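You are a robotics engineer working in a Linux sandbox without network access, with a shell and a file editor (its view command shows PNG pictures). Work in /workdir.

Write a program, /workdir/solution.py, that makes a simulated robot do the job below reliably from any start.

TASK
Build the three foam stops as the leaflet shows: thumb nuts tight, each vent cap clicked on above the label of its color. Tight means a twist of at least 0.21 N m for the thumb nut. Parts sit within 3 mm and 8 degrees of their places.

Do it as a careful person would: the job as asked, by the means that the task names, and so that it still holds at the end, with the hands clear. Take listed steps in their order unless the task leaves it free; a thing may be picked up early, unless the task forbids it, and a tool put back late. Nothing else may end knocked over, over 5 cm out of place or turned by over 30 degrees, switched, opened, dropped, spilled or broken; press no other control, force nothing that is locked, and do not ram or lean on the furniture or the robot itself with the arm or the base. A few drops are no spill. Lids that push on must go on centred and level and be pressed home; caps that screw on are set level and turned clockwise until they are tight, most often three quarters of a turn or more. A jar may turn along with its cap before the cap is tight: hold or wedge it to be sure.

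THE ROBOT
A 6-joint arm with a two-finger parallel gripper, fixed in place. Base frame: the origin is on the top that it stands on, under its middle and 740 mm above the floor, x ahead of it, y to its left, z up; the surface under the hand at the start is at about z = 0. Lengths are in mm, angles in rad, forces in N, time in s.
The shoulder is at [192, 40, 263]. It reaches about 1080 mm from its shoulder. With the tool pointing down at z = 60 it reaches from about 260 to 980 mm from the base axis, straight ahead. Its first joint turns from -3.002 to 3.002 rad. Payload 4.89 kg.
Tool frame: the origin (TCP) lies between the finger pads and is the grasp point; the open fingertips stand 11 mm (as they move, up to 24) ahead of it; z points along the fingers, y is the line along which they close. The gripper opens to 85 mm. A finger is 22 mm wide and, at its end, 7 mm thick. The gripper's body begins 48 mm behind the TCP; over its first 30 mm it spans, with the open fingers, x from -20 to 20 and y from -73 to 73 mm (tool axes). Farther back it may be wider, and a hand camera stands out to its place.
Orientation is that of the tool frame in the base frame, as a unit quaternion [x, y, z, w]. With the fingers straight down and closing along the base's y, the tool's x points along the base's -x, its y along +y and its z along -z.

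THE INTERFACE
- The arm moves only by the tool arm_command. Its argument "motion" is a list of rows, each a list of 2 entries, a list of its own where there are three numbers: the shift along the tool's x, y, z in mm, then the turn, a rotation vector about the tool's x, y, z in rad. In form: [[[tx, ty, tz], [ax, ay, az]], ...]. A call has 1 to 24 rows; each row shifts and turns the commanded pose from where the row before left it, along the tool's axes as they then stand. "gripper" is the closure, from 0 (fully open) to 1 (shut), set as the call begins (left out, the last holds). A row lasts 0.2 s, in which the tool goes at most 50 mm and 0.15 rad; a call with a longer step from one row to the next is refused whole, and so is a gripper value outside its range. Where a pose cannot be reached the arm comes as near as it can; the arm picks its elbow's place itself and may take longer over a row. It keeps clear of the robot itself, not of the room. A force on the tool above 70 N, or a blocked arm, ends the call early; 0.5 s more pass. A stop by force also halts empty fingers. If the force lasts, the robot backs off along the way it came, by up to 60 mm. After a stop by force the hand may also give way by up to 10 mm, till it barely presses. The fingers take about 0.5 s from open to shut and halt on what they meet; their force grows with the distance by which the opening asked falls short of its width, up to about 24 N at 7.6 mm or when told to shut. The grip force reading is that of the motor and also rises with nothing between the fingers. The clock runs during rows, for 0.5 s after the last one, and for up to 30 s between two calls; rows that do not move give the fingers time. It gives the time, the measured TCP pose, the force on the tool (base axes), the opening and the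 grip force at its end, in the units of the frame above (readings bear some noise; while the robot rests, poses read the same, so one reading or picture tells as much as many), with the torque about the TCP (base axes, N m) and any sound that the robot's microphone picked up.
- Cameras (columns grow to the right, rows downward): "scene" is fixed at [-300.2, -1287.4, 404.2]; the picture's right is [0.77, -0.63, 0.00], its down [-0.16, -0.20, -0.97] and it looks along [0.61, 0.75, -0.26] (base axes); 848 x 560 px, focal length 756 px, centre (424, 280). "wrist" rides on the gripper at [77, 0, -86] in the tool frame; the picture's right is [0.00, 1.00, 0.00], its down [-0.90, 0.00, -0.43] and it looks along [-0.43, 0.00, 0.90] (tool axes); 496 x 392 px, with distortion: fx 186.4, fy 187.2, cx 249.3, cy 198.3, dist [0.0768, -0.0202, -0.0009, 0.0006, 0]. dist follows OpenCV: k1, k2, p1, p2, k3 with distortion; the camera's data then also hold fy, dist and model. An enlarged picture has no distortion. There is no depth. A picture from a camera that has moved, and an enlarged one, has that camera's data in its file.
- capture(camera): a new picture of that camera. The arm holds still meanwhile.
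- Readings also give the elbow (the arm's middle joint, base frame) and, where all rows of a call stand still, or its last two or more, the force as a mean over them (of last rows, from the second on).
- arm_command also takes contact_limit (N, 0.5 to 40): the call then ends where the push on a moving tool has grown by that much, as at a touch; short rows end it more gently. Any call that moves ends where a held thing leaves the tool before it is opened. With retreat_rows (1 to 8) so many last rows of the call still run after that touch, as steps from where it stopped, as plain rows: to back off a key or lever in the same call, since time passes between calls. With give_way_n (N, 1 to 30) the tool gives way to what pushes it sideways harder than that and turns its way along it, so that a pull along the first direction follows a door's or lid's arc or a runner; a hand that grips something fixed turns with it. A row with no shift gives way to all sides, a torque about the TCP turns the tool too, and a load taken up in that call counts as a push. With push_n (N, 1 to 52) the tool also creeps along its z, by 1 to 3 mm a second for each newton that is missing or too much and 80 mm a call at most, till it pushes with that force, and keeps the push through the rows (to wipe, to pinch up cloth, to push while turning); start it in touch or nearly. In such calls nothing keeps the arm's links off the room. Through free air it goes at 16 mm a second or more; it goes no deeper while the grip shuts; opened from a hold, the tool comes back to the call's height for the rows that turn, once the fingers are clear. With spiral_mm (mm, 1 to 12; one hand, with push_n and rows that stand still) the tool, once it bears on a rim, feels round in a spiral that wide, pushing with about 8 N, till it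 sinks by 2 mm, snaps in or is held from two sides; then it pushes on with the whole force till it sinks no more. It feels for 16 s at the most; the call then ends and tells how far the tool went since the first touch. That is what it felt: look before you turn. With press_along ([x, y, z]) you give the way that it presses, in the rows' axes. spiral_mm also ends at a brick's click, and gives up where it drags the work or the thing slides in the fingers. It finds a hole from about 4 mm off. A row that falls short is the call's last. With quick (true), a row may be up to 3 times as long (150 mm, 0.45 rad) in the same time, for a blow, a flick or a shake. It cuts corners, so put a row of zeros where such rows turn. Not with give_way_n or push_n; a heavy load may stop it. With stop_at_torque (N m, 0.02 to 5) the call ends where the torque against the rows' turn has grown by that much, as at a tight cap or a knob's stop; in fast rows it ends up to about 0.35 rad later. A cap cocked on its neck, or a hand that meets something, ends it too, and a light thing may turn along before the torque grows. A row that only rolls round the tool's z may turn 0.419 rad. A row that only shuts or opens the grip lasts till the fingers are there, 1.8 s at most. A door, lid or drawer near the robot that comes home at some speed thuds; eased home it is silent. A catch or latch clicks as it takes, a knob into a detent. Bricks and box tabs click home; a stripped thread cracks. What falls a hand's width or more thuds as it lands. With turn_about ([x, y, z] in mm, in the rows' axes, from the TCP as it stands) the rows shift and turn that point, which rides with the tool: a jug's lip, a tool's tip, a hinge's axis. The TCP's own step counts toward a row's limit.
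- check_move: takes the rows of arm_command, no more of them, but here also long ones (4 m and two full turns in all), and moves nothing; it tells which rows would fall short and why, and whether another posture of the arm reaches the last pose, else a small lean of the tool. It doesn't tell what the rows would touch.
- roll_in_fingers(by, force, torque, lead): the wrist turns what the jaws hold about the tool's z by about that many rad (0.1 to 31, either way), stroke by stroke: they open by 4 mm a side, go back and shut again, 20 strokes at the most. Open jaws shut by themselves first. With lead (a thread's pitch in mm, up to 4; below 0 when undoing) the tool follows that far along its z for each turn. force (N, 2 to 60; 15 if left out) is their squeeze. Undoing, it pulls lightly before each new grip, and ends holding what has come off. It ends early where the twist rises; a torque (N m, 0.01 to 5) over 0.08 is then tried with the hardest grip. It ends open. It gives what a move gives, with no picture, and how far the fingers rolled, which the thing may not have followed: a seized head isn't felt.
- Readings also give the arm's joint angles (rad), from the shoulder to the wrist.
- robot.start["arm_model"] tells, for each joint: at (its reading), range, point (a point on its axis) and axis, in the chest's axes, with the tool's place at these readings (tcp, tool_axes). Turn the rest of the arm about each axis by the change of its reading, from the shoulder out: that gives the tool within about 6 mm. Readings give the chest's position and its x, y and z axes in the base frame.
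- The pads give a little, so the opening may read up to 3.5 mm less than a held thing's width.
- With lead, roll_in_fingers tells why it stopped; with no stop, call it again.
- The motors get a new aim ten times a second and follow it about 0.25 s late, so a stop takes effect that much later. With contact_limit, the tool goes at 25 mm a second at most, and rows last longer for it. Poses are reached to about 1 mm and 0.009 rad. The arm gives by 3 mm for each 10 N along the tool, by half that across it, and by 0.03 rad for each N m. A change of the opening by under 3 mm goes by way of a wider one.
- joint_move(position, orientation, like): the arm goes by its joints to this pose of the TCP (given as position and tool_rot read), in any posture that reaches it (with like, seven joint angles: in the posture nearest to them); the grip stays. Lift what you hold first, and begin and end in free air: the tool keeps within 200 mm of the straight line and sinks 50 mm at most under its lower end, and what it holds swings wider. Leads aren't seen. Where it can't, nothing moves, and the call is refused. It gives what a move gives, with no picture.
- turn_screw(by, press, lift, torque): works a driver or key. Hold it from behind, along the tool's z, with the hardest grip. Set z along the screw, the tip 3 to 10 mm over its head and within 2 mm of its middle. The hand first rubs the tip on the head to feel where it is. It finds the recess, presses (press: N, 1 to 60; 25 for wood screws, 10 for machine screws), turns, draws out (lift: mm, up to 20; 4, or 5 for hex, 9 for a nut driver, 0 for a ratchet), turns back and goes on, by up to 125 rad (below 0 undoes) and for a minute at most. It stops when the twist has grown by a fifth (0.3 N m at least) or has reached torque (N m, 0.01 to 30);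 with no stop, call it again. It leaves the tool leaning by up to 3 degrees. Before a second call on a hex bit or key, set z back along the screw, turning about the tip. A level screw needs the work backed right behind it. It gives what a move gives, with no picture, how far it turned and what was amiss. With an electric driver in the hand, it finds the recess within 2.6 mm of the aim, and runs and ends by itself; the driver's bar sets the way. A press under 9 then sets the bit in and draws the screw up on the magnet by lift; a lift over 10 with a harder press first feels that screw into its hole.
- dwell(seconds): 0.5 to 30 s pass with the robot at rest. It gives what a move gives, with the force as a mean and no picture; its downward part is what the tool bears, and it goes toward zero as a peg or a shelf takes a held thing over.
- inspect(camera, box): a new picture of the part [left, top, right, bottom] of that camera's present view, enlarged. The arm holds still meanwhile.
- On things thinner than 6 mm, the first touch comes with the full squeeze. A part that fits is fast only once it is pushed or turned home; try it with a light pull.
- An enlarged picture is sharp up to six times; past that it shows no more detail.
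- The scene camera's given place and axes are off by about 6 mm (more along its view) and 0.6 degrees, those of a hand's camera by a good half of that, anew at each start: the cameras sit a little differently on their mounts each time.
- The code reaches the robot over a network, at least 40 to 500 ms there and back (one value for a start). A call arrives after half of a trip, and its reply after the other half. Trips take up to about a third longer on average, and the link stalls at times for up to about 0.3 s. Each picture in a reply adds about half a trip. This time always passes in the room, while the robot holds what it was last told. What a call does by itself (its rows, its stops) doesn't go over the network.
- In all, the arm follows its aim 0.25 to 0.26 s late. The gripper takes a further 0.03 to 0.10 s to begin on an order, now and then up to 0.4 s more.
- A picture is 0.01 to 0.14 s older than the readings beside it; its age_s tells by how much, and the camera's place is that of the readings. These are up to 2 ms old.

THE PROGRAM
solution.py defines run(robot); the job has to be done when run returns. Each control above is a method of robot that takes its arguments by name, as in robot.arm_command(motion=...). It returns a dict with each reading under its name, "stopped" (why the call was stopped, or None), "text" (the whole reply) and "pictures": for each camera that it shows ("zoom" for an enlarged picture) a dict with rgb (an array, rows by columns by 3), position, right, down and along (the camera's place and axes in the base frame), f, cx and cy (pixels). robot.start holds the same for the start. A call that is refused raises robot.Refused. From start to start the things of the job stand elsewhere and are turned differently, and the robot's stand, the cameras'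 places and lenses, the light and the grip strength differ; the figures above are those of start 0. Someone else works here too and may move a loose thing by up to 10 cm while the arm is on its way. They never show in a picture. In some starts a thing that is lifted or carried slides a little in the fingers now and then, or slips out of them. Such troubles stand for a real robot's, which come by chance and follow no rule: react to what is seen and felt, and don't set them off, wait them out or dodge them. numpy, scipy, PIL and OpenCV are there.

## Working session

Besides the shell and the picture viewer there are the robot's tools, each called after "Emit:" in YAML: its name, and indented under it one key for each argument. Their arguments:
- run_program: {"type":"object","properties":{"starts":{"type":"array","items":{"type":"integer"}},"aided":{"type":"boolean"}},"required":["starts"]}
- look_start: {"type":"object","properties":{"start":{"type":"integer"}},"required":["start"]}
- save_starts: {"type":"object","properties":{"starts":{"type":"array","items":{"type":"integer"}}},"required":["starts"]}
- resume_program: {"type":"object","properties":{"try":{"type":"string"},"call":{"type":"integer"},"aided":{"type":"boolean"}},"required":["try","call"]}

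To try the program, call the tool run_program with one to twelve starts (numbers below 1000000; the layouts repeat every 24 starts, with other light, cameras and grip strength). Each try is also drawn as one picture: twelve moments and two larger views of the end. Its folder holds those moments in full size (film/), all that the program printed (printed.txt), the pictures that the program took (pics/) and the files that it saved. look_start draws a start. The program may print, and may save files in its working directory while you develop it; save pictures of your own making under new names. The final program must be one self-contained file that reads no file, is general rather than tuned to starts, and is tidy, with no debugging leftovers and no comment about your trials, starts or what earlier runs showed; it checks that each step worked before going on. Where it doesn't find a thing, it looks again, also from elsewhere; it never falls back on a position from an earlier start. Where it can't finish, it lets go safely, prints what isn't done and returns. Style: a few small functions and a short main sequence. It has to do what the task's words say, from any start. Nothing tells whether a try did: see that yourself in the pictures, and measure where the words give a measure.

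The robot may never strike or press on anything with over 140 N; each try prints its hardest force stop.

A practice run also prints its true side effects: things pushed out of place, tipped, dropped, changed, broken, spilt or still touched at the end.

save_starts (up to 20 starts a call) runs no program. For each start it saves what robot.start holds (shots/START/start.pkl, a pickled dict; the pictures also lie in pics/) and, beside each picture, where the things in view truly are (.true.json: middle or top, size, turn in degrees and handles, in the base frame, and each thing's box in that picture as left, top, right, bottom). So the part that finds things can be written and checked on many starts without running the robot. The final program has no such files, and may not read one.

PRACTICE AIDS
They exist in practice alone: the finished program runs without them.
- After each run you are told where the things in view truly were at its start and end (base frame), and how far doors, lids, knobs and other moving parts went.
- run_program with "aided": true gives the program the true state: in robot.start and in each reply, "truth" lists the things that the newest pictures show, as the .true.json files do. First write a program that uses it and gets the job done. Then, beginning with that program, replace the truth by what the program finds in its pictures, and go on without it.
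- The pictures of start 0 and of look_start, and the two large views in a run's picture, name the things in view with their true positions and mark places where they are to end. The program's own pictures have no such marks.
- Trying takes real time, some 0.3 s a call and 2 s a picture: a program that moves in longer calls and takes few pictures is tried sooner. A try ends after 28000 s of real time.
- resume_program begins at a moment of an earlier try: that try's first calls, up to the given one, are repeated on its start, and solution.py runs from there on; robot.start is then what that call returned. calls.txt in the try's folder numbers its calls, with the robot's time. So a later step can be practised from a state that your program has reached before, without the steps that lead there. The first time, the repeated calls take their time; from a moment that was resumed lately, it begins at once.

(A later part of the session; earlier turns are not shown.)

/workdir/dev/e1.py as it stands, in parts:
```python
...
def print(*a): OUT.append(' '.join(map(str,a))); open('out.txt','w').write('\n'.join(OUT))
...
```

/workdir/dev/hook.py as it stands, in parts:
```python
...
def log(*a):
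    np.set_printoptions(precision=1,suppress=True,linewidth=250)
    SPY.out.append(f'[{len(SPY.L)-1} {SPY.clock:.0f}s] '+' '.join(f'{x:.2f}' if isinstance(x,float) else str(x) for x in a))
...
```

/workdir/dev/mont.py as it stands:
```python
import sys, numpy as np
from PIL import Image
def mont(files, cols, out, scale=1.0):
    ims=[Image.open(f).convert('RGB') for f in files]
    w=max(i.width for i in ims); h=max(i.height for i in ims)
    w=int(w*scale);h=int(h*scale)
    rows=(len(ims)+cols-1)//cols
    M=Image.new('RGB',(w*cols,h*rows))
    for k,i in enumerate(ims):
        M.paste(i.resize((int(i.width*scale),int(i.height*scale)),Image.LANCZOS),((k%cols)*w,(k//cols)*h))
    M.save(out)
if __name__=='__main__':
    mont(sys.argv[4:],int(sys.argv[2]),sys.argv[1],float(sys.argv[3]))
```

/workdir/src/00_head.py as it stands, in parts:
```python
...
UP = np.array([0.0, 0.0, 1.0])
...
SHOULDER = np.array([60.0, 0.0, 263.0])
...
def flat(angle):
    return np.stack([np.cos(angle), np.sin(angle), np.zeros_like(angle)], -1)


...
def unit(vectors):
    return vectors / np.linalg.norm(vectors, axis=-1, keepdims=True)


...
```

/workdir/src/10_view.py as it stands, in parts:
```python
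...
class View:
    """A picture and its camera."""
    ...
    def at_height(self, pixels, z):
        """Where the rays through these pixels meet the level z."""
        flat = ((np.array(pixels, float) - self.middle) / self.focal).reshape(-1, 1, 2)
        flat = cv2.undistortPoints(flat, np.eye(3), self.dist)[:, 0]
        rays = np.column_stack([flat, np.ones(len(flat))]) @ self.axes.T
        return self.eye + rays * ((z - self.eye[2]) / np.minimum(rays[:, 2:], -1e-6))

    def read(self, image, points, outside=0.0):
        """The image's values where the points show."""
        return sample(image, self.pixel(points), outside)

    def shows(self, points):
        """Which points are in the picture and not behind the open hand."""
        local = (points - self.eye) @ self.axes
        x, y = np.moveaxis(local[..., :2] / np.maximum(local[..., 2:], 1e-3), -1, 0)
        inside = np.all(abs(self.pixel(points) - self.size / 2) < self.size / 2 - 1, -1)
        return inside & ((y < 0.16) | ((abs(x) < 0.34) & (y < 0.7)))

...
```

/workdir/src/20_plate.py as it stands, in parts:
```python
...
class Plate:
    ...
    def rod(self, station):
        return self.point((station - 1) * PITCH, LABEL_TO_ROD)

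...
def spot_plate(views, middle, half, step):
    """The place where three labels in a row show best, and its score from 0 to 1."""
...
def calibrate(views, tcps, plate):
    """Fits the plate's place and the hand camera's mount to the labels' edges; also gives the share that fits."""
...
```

View /workdir/dev/m1.png

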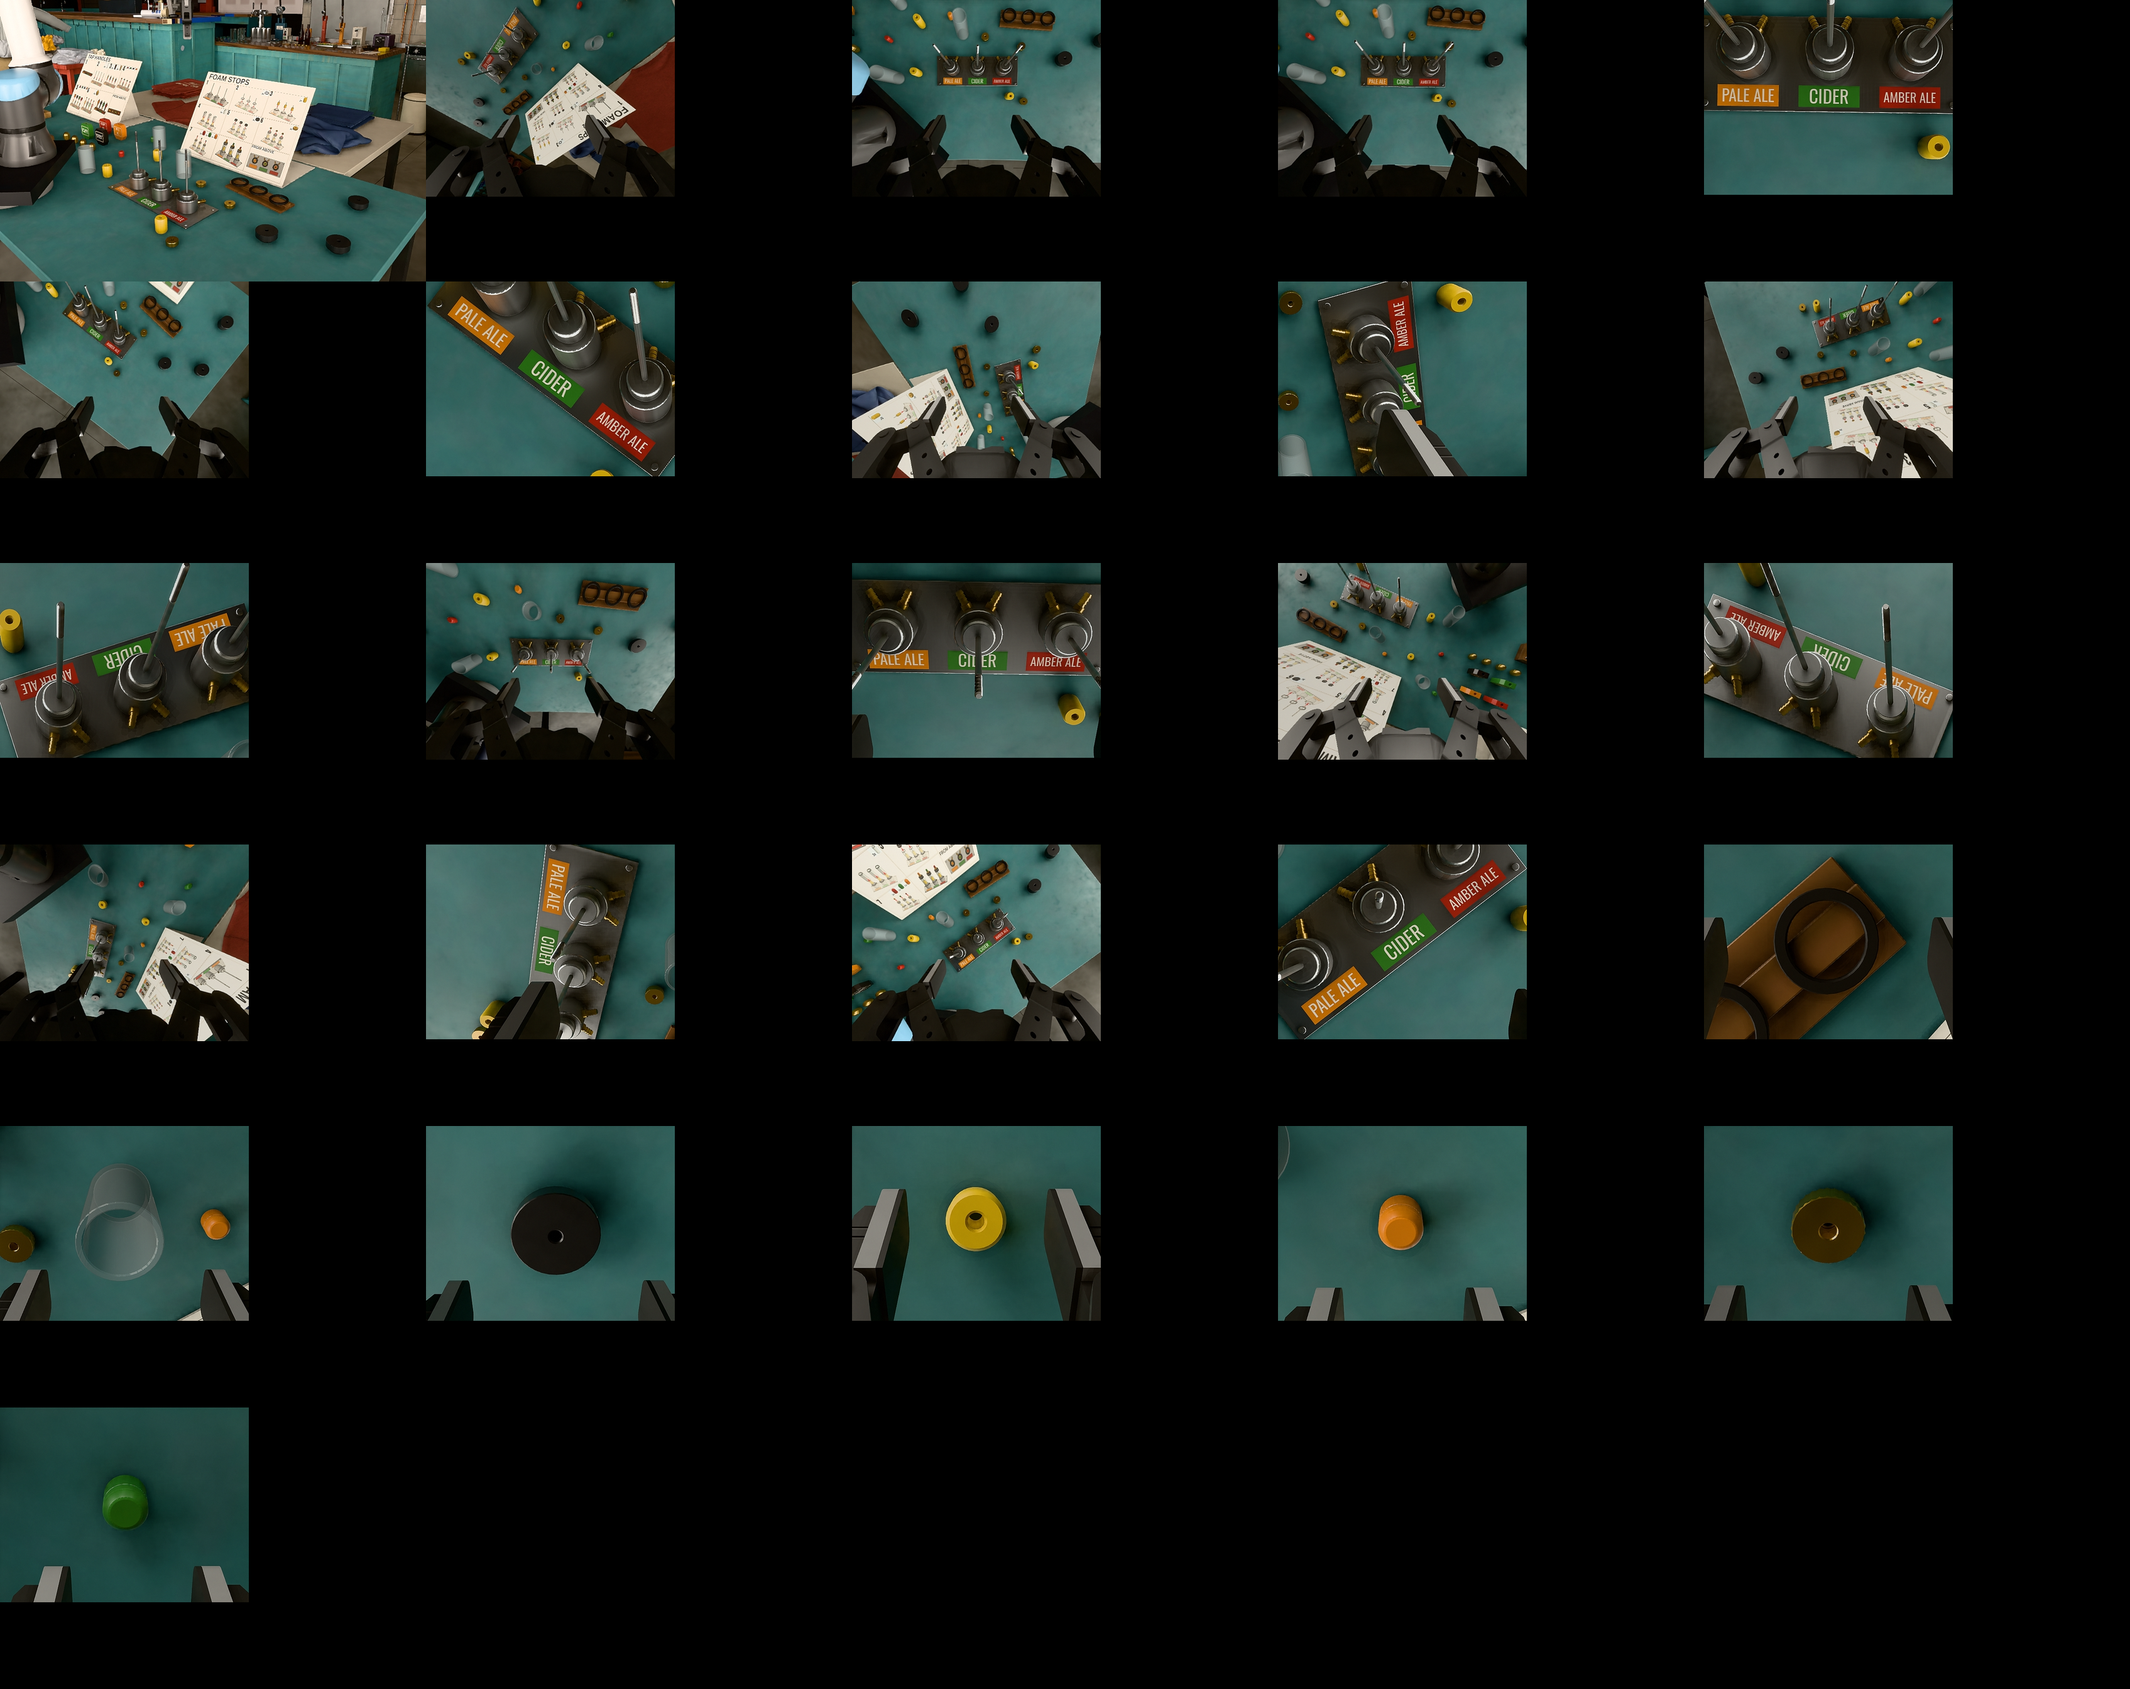

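```bash
cd /workdir && cat > dev/t_aim.py <<'E'
import pickle,sys,numpy as np
from scipy.spatial.transform import Rotation as Rot
np.set_printoptions(precision=1,suppress=True,linewidth=200)
for s in sys.argv[1:]:
    L=pickle.load(open(f'runs/{s}/log.pkl','rb'))
    r=L[0][2]; p=np.array(r['position']); R=Rot.from_quat(r['tool_rot']).as_matrix(); pp,RR=p.copy(),R.copy()
    for i,(n,kw,r) in enumerate(L):
        if n!='arm_command': continue
        for t,a in kw['motion']:
            p=p+R@t; R=R@Rot.from_rotvec(a).as_matrix()
            pp=pp+RR@t; RR=RR@Rot.from_rotvec(a).as_matrix()
        q=np.array(r['position']); Q=Rot.from_quat(r['tool_rot']).as_matrix()
        print(i,len(kw['motion']),'cum',q-p,Rot.from_matrix(Q@R.T).as_rotvec()*1000,' from reading',q-pp,Rot.from_matrix(Q@RR.T).as_rotvec()*1000,r['stopped'])
        pp,RR=q,Q
print(L[-2][2]['text'])
E
python dev/t_aim.py 008_start0 008_start7
```

```text
1 24 cum [ 0.  -0.7  0.7] [2.  4.2 0.7]  from reading [ 0.  -0.7  0.7] [2.  4.2 0.7] None
2 8 cum [15.9 18.1  6.4] [ -3.3  16.4 159.9]  from reading [15.9 18.9  5.6] [ -5.   12.  159.2] None
4 4 cum [25.5  9.5 33.1] [ -6.9  40.1 313.7]  from reading [11.3 -6.9 26.6] [ -4.2  23.7 153.8] None
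7 11 cum [121.8 194.8  10.1] [  1.3  62.8 -88.5]  from reading [ 21.6 204.9 -27.2] [  -3.4   22.1 -402.2] None
10 24 cum [ 28.4 338.1 -30.2] [  482.1    81.8 -2769.8]  from reading [-83.  151.2 -34.5] [  388.5    46.5 -2695.4] None
11 12 cum [-135.9  357.1  -57.4] [-404.4 -344.9 2068.3]  from reading [161.1  35.8  29.9] [  479.7    41.8 -1272. ] None
14 24 cum [333.1 450.9  47.7] [-401.2 -338.8 2072.8]  from reading [ 0.6  1.5 -1.8] [-3.8  4.9  3. ] None
15 6 cum [484.1 489.4  84.4] [-401.6 -338.7 2072.4]  from reading [0.5 0.1 1.2] [-0.1 -0.2 -0.5] None
18 24 cum [155.7 560.2  34.1] [-405.3 -342.4 2071.8]  from reading [-1.8 -2.5  1.1] [ 1.1 -4.2  0.3] None
19 3 cum [103.5 561.9  22.7] [-397.2 -340.8 2072.7]  from reading [ 0.3 -0.5 -1.6] [2.  6.4 0.5] None
22 24 cum [ 174.9 1007.5  110. ] [-397.3 -342.6 2074.9]  from reading [2.2 1.4 1. ] [ 0.8 -0.7  2.5] None
23 5 cum [ 210.6 1019.4  119. ] [-394.2 -342.5 2074.2]  from reading [-0.8 -0.8 -0.1] [ 1.3  2.2 -0.7] None
26 20 cum [ -4.5 903.6  60.5] [-398.5 -346.3 2072.6]  from reading [-1.4 -0.5  1.2] [ 1.1 -4.7 -0.7] None
29 24 cum [-253.9  721.8  -28.4] [  25.6 -507.2 3071.4]  from reading [86.  25.2 10.2] [   9.7  192.4 1025.6] None
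30 2 cum [-257.1  710.5  -32.8] [  -93.2   511.9 -3027.3]  from reading [ 4.1 12.  -0.7] [  9.2  27.5 104.2] None
33 21 cum [  69.7 -370.4 -226.8] [  -90.7   514.5 -3027.9]  from reading [-0.4 -2.1 -1.5] [ 1.6 -1.4 -1.3] None
35 24 cum [ 150.8  111.8 -144.8] [  -90.    513.5 -3032.2]  from reading [0.3 0.1 2.5] [-1.2  0.1 -4.1] None
37 21 cum [-409.   202.1 -117.4] [  -87.6   512.7 -3029.1]  from reading [-0.4  2.3 -4.1] [-0. -2.  3.] None
39 11 cum [-488.1 -114.9 -163.1] [  -87.7   507.6 -3026.6]  from reading [-0.8  1.1  5.9] [-2.9 -0.5  3.4] None
41 18 cum [ 138.8 -202.4 -199.4] [  -92.7   510.3 -3034.4]  from reading [ 0.4 -2.3 -3.8] [ 0.6  4.4 -7.7] None
43 16 cum [ 327.7  258.9 -124. ] [  -88.    506.8 -3031.4]  from reading [ 1.3 -2.4  3.1] [-1.7 -3.6  3.2] None
1 22 cum [2.3 1.3 1.2] [1.4 1.1 1.7]  from reading [2.3 1.3 1.2] [1.4 1.1 1.7] None
3 3 cum [-0.1  1.  -0.4] [-2.  -0.1  2.5]  from reading [-2.4 -0.3 -1.6] [-3.3 -1.2  0.8] None
6 11 cum [ 1.1  0.1 -0.3] [-1.2 -1.3  1.2]  from reading [ 1.1 -1.4  0.1] [ 0.7 -1.2 -1.3] None
9 24 cum [-1.1 -0.5  0.6] [-4.9 -3.5  1.7]  from reading [-2.  -0.7  1.1] [-3.6 -2.2  0.5] None
10 6 cum [-0.4  0.5  1.7] [-4.3  0.5  1.8]  from reading [0.9 1.1 1.6] [0.5 3.9 0.1] None
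13 16 cum [-0.  -0.4  0.9] [-2.4 -8.  -4.7]  from reading [ 0.4 -0.6 -0.6] [ 1.9 -8.5 -6.4] None
16 24 cum [-0.3  0.1  0.1] [-4.3 -4.4  0.7]  from reading [-0.1  0.4 -0.8] [-1.8  3.6  5.4] None
19 24 cum [ 0.3  0.9 -0.5] [ 3.6 -1.4  2.5]  from reading [0.8 0.8 1. ] [7.9 3.1 1.8] None
20 6 cum [ 0.8 -0.2 -0.9] [ 0.7  1.3 -0.9]  from reading [ 0.6 -1.1 -0.5] [-3.   2.7 -3.4] None
23 20 cum [-0.2  0.8  1.1] [-4.   2.2 -1.9]  from reading [-0.9  1.   2.1] [-4.6  0.9 -1. ] None
26 24 cum [0.1 0.4 1.1] [ 2.8 -1.5 -3.5]  from reading [ 0.7 -0.3 -0.9] [ 6.8 -3.7 -1.6] None
27 3 cum [0.1 0.  0.5] [0.5 2.  2.9]  from reading [ 0.1 -0.4 -0.6] [-2.4  3.5  6.4] None
30 23 cum [ 0.9 -0.1  1.2] [-1.2  3.3 -0.3]  from reading [ 2.3 -1.2  1.3] [-1.7  1.3 -3.2] None
32 22 cum [-0.3  0.9 -1.3] [-1.2  1.2  0.2]  from reading [-1.2  0.8 -3.6] [ 0.  -2.1  0.5] None
34 21 cum [ 2.  -0.5 -0. ] [-4.6 -2.5  0.2]  from reading [ 2.3 -1.3  1.2] [-3.4 -3.7  0. ] None
36 24 cum [0.7 2.4 0.2] [-2.  -2.  -5.2]  from reading [-1.3  2.7 -1.8] [ 2.6  0.5 -5.4] None
37 1 cum [ 0.2  2.6 -1.9] [-2.   0.  -5.2]  from reading [-0.6  0.3 -2.1] [-0.1  2.  -0. ] None
39 14 cum [ 0.9 -0.7  2.3] [-1.7 -1.9 -2.5]  from reading [-0.3 -3.3  4.6] [ 0.3 -2.   2.6] None
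41 18 cum [ 1.1 -3.7  2.7] [ 0.6 -1.6 -4.9]  from reading [-0.3 -3.7  1.3] [ 2.3  0.4 -2.4] None
clock: 83.4
position: [620.2, 452.7, 97.0]
tool_rot: [-0.334, 0.943, 0.001, 0.001]
ft_force: [-0.4, 0.7, -0.5]
wrist_torque: [-0.02, 0.0, 0.0]
opening: 34.1
grasp_force: 0.1
joint angles: [0.492, 0.757, 0.0, 1.45, 2.21, 1.567, -0.188]
elbow: [315.0, 144.3, 571.8]
joints allow a turn about the tool's z of: [3.142, -2.793]
chest position: [-0.1, -0.2, 262.9]
chest axes: [[1.0, 0.0, 0.0], [0.0, 1.0, 0.0], [0.0, 0.0, 1.0]]
```

```bash
cd /workdir && cat > dev/t2.py <<'E'
import pickle,sys,numpy as np
np.set_printoptions(precision=2,suppress=True,linewidth=200)
L=pickle.load(open(f'runs/008_start7/log.pkl','rb'))
for i in range(28,len(L)):
    n,kw,r=L[i]; print(i,n,r.get('clock'),r.get('position'),[ (k,p['position']) for k,p in r['pictures'].items()])
print(L[-1][2].keys(), L[-1][2]['text'])
L=pickle.load(open(f'runs/008_start0/log.pkl','rb'))
for i in (1,2,4,7,10,11,14,26,29,30):
    r=L[i][2]; print(i,[l for l in r['text'].splitlines() if not l.startswith(('chest','ft_','wrist_t','open','grasp','elbow','clock'))])
E
python dev/t2.py
```

```text
28 capture None None [('wrist', array([449.4, 123.8, 419.7]))]
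29 inspect None None [('zoom', array([449.5, 123.9, 419.8]))]
30 arm_command 59.2 [789.0, 454.0, 96.2] []
31 inspect None None [('zoom', array([790. , 479.5, 208.3]))]
32 arm_command 64.3 [591.5, 83.9, 108.8] []
33 inspect None None [('zoom', array([565.6,  79.4, 221. ]))]
34 arm_command 69.2 [365.9, 214.4, 134.6] []
35 inspect None None [('zoom', array([302.8, 169.7, 220.2]))]
36 arm_command 74.8 [876.2, 57.3, 134.8] []
37 arm_command 75.6 [875.7, 57.6, 94.5] []
38 inspect None None [('zoom', array([799.3,  52.2, 180.3]))]
39 arm_command 79.1 [870.3, 260.8, 90.6] []
40 inspect None None [('zoom', array([796.8, 236.4, 175.5]))]
41 arm_command 83.4 [620.2, 452.7, 97.0] []
42 inspect None None [('zoom', array([560.5, 403.3, 182.5]))]
dict_keys(['stopped', 'text', '4.85 times; it has an f, cx and cy of its own', 'truth', 'pictures']) 4.85 times; it has an f, cx and cy of its own
1 ['position: [112.3, -453.6, 297.6]', 'tool_rot: [0.921, 0.35, 0.157, -0.062]', 'joint angles: [-1.852, 0.059, 0.0, 1.857, 1.625, 1.396, 0.538]', "joints allow a turn about the tool's z of: [2.443, -3.491]"]
2 ['position: [67.8, -505.8, 275.6]', 'tool_rot: [0.974, 0.074, 0.212, -0.015]', 'joint angles: [-2.0, 0.138, 0.0, 1.864, 1.758, 1.216, 0.946]', "out of reach, approached as far as the arm can: row 6 (row 6: the arm would meet the robot's body; short by 9.0 mm and 0.052 rad)", "joints allow a turn about the tool's z of: [2.094, -4.014]"]
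4 ['position: [67.8, -505.7, 275.7]', 'tool_rot: [0.975, 0.075, 0.211, -0.015]', 'joint angles: [-2.0, 0.138, 0.0, 1.864, 1.759, 1.218, 0.944]', "out of reach, approached as far as the arm can: row 2 (row 2: the arm would meet the robot's body; short by 14.0 mm and 0.07 rad)", "joints allow a turn about the tool's z of: [2.094, -4.014]"]
7 ['position: [64.2, -542.7, 281.9]', 'tool_rot: [0.971, 0.11, 0.211, -0.027]', 'joint angles: [-1.97, 0.234, 0.0, 1.724, 1.693, 1.23, 0.901]', "out of reach, approached as far as the arm can: row 3 (row 3: the arm would meet the robot's body; short by 15.0 mm and 0.035 rad)", "joints allow a turn about the tool's z of: [2.094, -3.84]"]
10 ['position: [64.8, -540.6, 282.6]', 'tool_rot: [0.964, 0.165, 0.206, -0.034]', 'joint angles: [-1.957, 0.246, 0.0, 1.7, 1.658, 1.258, 0.799]', "out of reach, approached as far as the arm can: row 3 (row 3: the arm would meet the robot's body; short by 3.0 mm and 0.122 rad)", "joints allow a turn about the tool's z of: [0.0, -3.84]"]
11 ['position: [64.9, -540.6, 282.6]', 'tool_rot: [0.964, 0.165, 0.206, -0.034]', 'joint angles: [-1.958, 0.246, 0.0, 1.7, 1.658, 1.258, 0.799]', "out of reach, approached as far as the arm can: row 1 (row 1: the arm would meet the robot's body; short by 16.0 mm and 0.122 rad)", "joints allow a turn about the tool's z of: [0.0, -3.84]"]
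14 ['position: [332.1, -620.7, 302.5]', 'tool_rot: [0.366, 0.904, 0.08, -0.206]', 'joint angles: [-1.279, 0.717, 0.0, 0.915, 1.241, 1.787, -0.466]', "joints allow a turn about the tool's z of: [3.491, -2.443]"]
26 ['position: [287.1, -304.7, 335.2]', 'tool_rot: [0.609, 0.793, 0.001, -0.001]', 'joint angles: [-1.29, -0.298, 0.0, 2.105, 1.805, 1.571, 0.019]', "joints allow a turn about the tool's z of: [2.967, -2.967]"]
29 ['position: [142.0, -292.4, 321.3]', 'tool_rot: [0.966, 0.228, 0.119, -0.029]', 'joint angles: [-1.909, -0.473, 0.0, 2.217, 1.566, 1.401, 0.754]', "out of reach, approached as far as the arm can: row 15 (row 15: the arm would meet the robot's body; short by 7.0 mm and 0.087 rad)", "joints allow a turn about the tool's z of: [2.269, -3.665]"]
30 ['position: [142.3, -292.4, 321.2]', 'tool_rot: [0.966, 0.229, 0.118, -0.029]', 'joint angles: [-1.908, -0.473, 0.0, 2.217, 1.566, 1.403, 0.756]', "out of reach, approached as far as the arm can: row 1 (row 1: the arm would meet the robot's body; short by 12.0 mm and 0.105 rad)", "joints allow a turn about the tool's z of: [2.269, -3.665]"]
```

View /workdir/runs/008_start0/film.png

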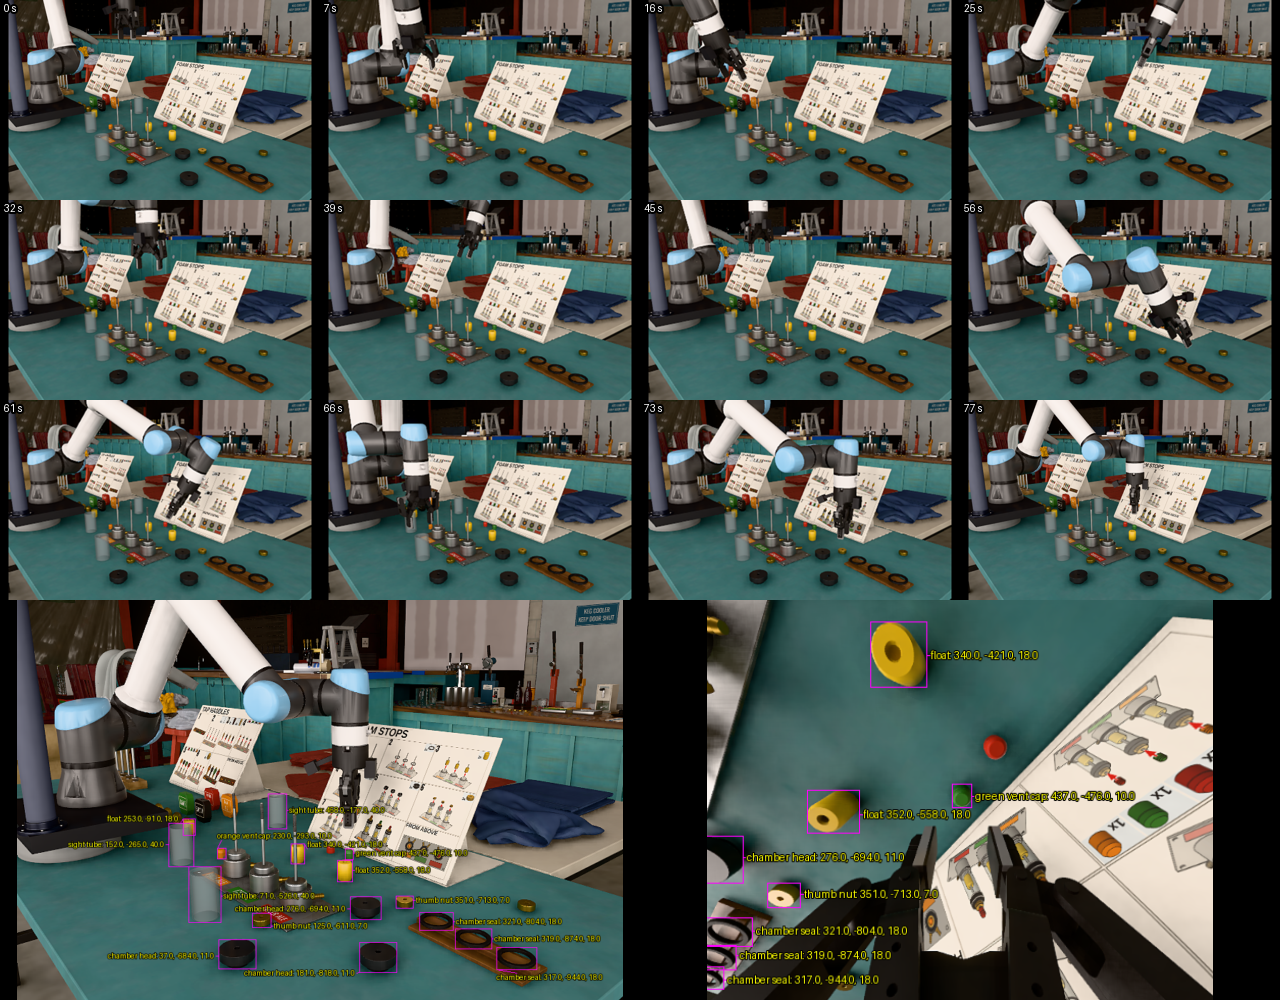

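```bash
cd /workdir && cat > dev/load.py <<'E'
import glob,pickle,json,sys,time
for f in sorted(glob.glob('/workdir/src/*.py')): exec(compile(open(f).read(),f,'exec'))
np.set_printoptions(precision=1,suppress=True,linewidth=220)
def truth(s):
    T={}
    for f in glob.glob(f'/workdir/shots/{s}/pics/*.true.json'):
        for t in json.load(open(f))['things']: T[(t['name'],tuple(t['centre']))]=t
    return list(T.values())
def logof(run): return pickle.load(open(f'/workdir/runs/{run}/log.pkl','rb'))
E
cat > dev/t2.py <<'E'
exec(open('/workdir/dev/load.py').read())
for s in range(12):
    T=truth(s); P=np.array([t['centre'] for t in T])-SHOULDER
    r=np.hypot(P[:,0],P[:,1]); b=np.arctan2(P[:,1],P[:,0]); az=b-np.arcsin(np.minimum(134/r,1))
    print(s,len(T),'r',r.min().round(),r.max().round(),'bearing %.2f %.2f az %.2f %.2f'%(b.min(),b.max(),az.min(),az.max()))
for s in (0,6,7,10):
    L=logof(f'008_start{s}')
    print(s,[ (i,l[:120]) for i,(n,k,r) in enumerate(L) for l in r.get('text','').splitlines() if 'out of reach' in l or 'leant' in l][:3])
    print(sorted({t['name'] for n,k,r in L for t in r.get('truth',[])}))
E
python dev/t2.py
```

```text
0 16 r 213.0 978.0 bearing -1.60 -0.42 az -1.81 -0.73
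1 16 r 266.0 940.0 bearing -1.60 -0.45 az -1.89 -0.81
2 16 r 308.0 1032.0 bearing -0.79 0.51 az -1.24 0.15
3 16 r 266.0 882.0 bearing -0.74 0.69 az -1.13 0.38
4 16 r 314.0 990.0 bearing -0.91 0.20 az -1.16 -0.24
5 16 r 256.0 975.0 bearing -0.86 0.39 az -1.22 0.01
6 16 r 173.0 886.0 bearing -0.54 0.91 az -0.85 0.63
7 16 r 372.0 1053.0 bearing 0.07 1.07 az -0.10 0.83
8 16 r 255.0 975.0 bearing -0.84 0.31 az -1.39 0.05
9 16 r 191.0 885.0 bearing -1.60 0.07 az -2.05 -0.28
10 16 r 183.0 871.0 bearing -0.86 0.78 az -1.53 0.43
11 16 r 238.0 1003.0 bearing 0.01 1.10 az -0.32 0.82
0 [(2, "out of reach, approached as far as the arm can: row 6 (row 6: the arm would meet the robot's body; short by 9.0 mm and 0"), (4, "out of reach, approached as far as the arm can: row 2 (row 2: the arm would meet the robot's body; short by 14.0 mm and "), (7, "out of reach, approached as far as the arm can: row 3 (row 3: the arm would meet the robot's body; short by 15.0 mm and ")]
['chamber head', 'chamber seal', 'float', 'green vent cap', 'orange vent cap', 'sight tube', 'thumb nut']
6 []
['chamber head', 'chamber seal', 'float', 'green vent cap', 'orange vent cap', 'sight tube', 'thumb nut']
7 []
['chamber head', 'chamber seal', 'float', 'green vent cap', 'orange vent cap', 'sight tube', 'thumb nut']
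10 []
['chamber head', 'chamber seal', 'float', 'green vent cap', 'orange vent cap', 'sight tube', 'thumb nut']
```

```bash
cd /workdir && python dev/mont.py dev/m1.png 4 0.6 $(for s in 0 1 2 3 4 5 6 7 8 9 10 11; do echo shots/$s/pics/000_scene.png; done)
```

```text
(no output)
```

View /workdir/dev/m1.png

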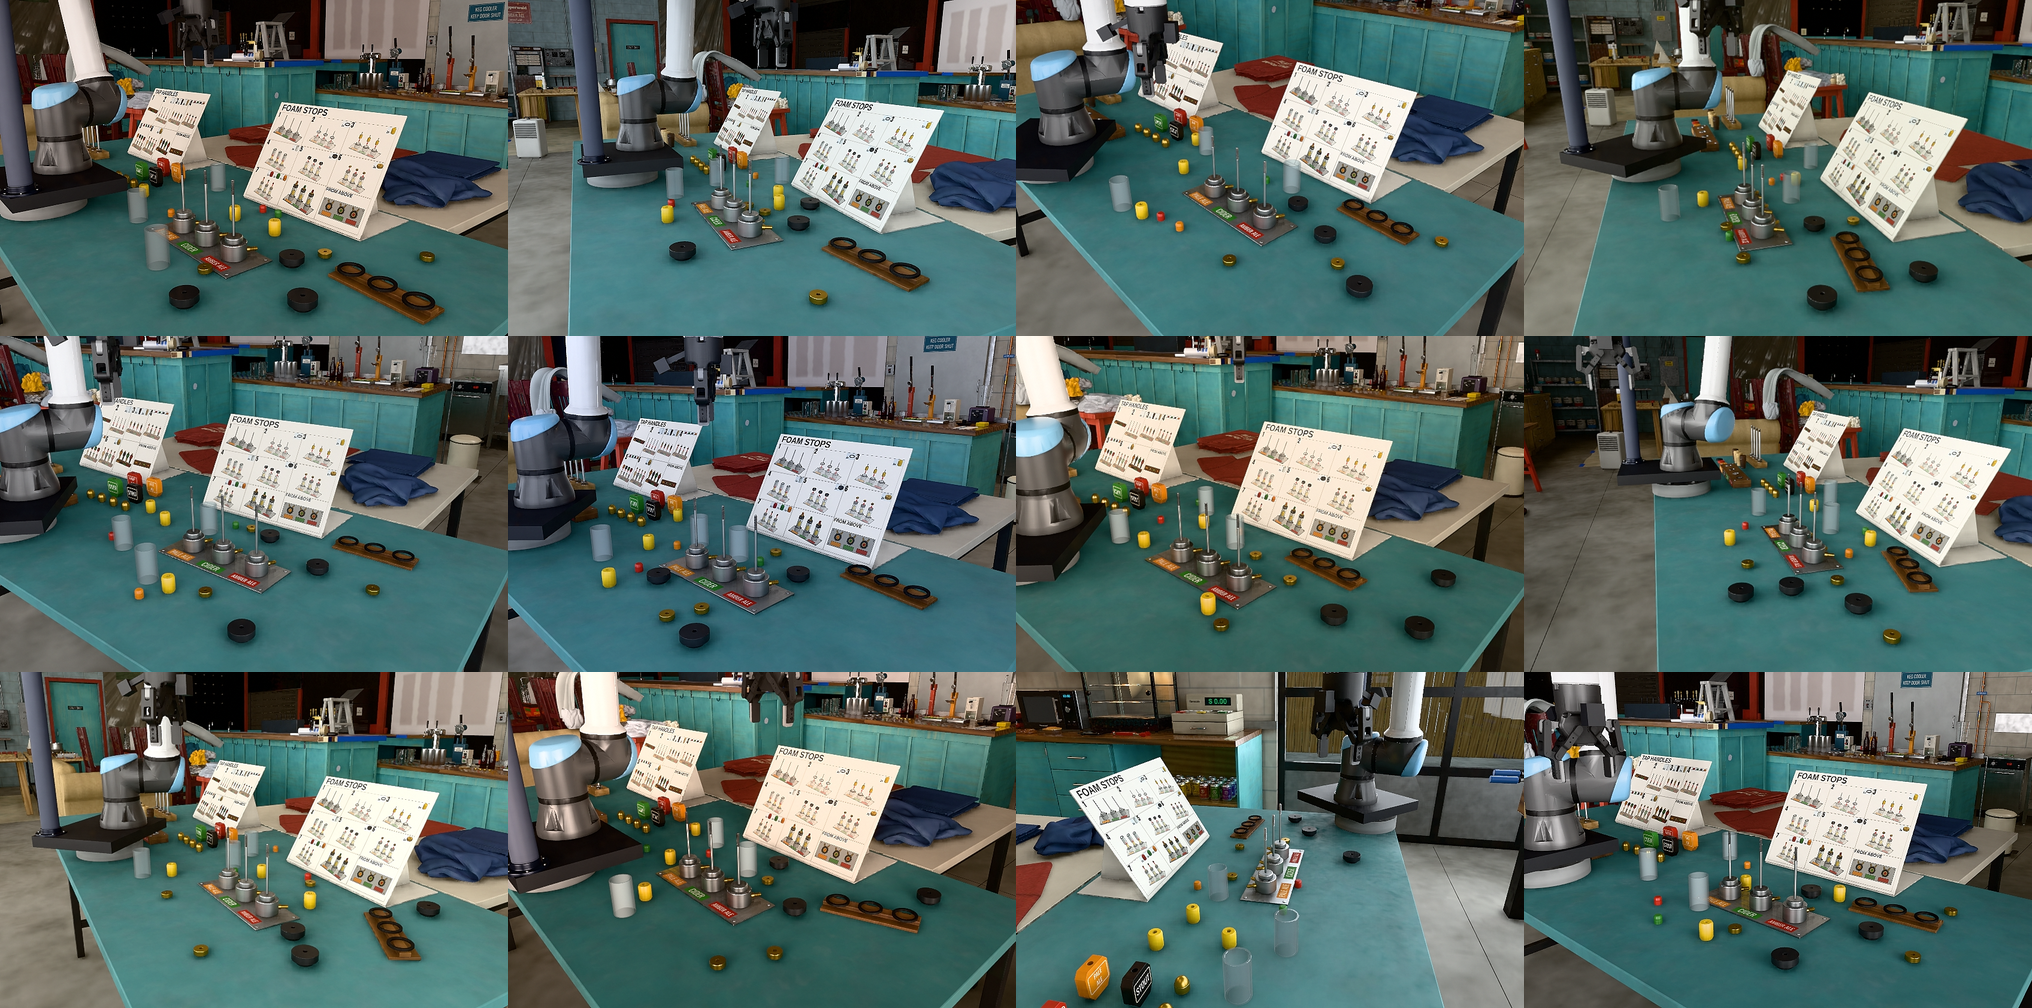

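```bash
cd /workdir && cat > dev/t2.py <<'E'
exec(open('/workdir/dev/load.py').read())
for s,px in ((1,(142,267)),(3,(98,253)),(7,(185,210)),(8,(80,268)),(0,(32,322))):
    v=View(pickle.load(open(f'shots/{s}/start.pkl','rb'))['pictures']['scene']); print(s,v.at_height([px],100),v.at_height([px],110))
# rods
for s in (0,6,7,10):
    L=logof(f'008_start{s}')
    closes=[];tcps=[];tcp=None
    for n,k,r in L:
        if 'position' in r: tcp=np.array(r['position'])
        if n=='inspect' and tcp[2]>240: closes.append(View(r['pictures']['zoom'])); tcps.append(tcp)
    w=[View(r['pictures']['wrist']) for n,k,r in L if n=='capture'][0]
    v0=[View(p) for p in L[0][2]['pictures'].values()]
    sc,pl=spot_plate(v0,SHOULDER,1000,7); sc,pl=spot_plate([w],pl.middle,260,2)
    pl,mount,share=calibrate(closes,tcps,pl); pickle.dump((pl.middle,pl.yaw,pl.colours,mount),open(f'dev/cal_{s}.pkl','wb'))
    for k in range(3):
      for zs in (np.linspace(60,90,12),np.linspace(110,135,12)):
        A=[];B=[]
        for v in closes:
            c=pl.rod(k)*[1,1,0]+zs[:,None]*UP
            side=unit(np.cross(c[0]-v.eye,UP))
            if not v.shows(c).all(): continue
            off=np.linspace(-7,7,57)
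            prof=np.stack([v.read(v.rgb[...,ch],c[:,None]+side*off[:,None]) for ch in range(3)],-1)
            g=np.linalg.norm(ndimage.gaussian_filter1d(prof,1.5,axis=1,order=1),axis=2); g=np.median(g,0)
            pair=np.sqrt(g[:-24]*g[24:]); i=pair.argmax()
            A.append(side[:2]);B.append(off[i+12])
        A=np.array(A);B=np.array(B)
        if len(B)<3: continue
        x=least_squares(lambda x:A@x-B,[0,0],loss='cauchy',f_scale=.3).x
        print(s,k,zs[0],len(B),'along %.2f across %.2f'%(x@flat(pl.yaw)[:2],x@flat(pl.yaw+np.pi/2)[:2]),(A@x-B))
E
python dev/t2.py
```

```text
1 [[ -69.3 -111.3  100. ]] [[ -70.9 -160.2  110. ]]
3 [[ -83.3 -186.9  100. ]] [[ -51.2 -209.1  110. ]]
7 [[-108.2 -178.4  100. ]] [[ -53.3 -175.   110. ]]
8 [[-107.3 -178.9  100. ]] [[ -77.1 -212.   110. ]]
0 [[-102.3 -237.4  100. ]] [[-108.9 -271.9  110. ]]
0 0 60.0 7 along -0.08 across -1.01 [-0.  -0.1  0.5 -0.1 -0.  -0.3  0.2]
0 0 110.0 4 along 0.04 across -1.21 [-0.5  0.2 -0.1 -0. ]
0 1 60.0 8 along 0.02 across -1.17 [ 0.  -0.1 -0.   0.5 -0.3  0.  -0.1  0.2]
0 1 110.0 7 along 0.07 across -1.27 [ 0.1 -0.1  0.   0.2 -0.3  0.1  0. ]
0 2 60.0 5 along 0.21 across -1.47 [-0.1  0.2 -0.   0.   0. ]
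6 0 60.0 5 along 0.22 across -0.88 [-0.1  0.  -0.3  0.3  0.2]
6 0 110.0 3 along 0.15 across -0.80 [ 0.1 -0.3  0.2]
6 1 60.0 7 along 0.17 across -0.87 [-0.1  0.1 -0.2  0.1 -0.3  0.6 -0.1]
6 1 110.0 5 along 0.39 across -0.72 [-0.1 -0.5  0.1 -0.5  0. ]
6 2 60.0 5 along 0.23 across -0.86 [-0.   0.   0.1 -0.2  0.4]
6 2 110.0 4 along -0.11 across -0.19 [ 0.   0.6 -0.2  0.2]
7 0 60.0 6 along 0.10 across -1.23 [ 0.   0.1 -0.4 -0.1  0.1 -0.2]
7 0 110.0 4 along -0.00 across -1.49 [-0.  -0.1  0.1 -0.1]
7 1 60.0 7 along 0.00 across -1.13 [-0.  -0.1 -0.1 -0.1  0.2 -0.2 -0.1]
7 1 110.0 4 along 0.22 across -1.12 [-0.1  0.2  0.  -0.4]
7 2 60.0 5 along 0.18 across -0.98 [ 0.   0.1  0.  -0.1  0.2]
7 2 110.0 4 along 0.20 across -0.99 [ 0.1  0.  -0.1  0.2]
10 0 60.0 5 along 0.11 across -0.99 [-0.1 -0.2  0.  -0.1 -0.1]
10 0 110.0 4 along 0.14 across -1.07 [-0.  0. -0. -0.]
10 1 60.0 7 along 0.01 across -0.91 [-0.   0.  -0.1  0.   0.1 -0.1 -0. ]
10 1 110.0 4 along -0.01 across -0.83 [ 0.1 -0.   0.   0.1]
10 2 60.0 5 along 0.06 across -0.86 [-0.2 -0.  -0.1 -0.1 -0. ]
10 2 110.0 4 along 0.06 across -0.96 [-0.   0.1 -0.1  0.1]
```

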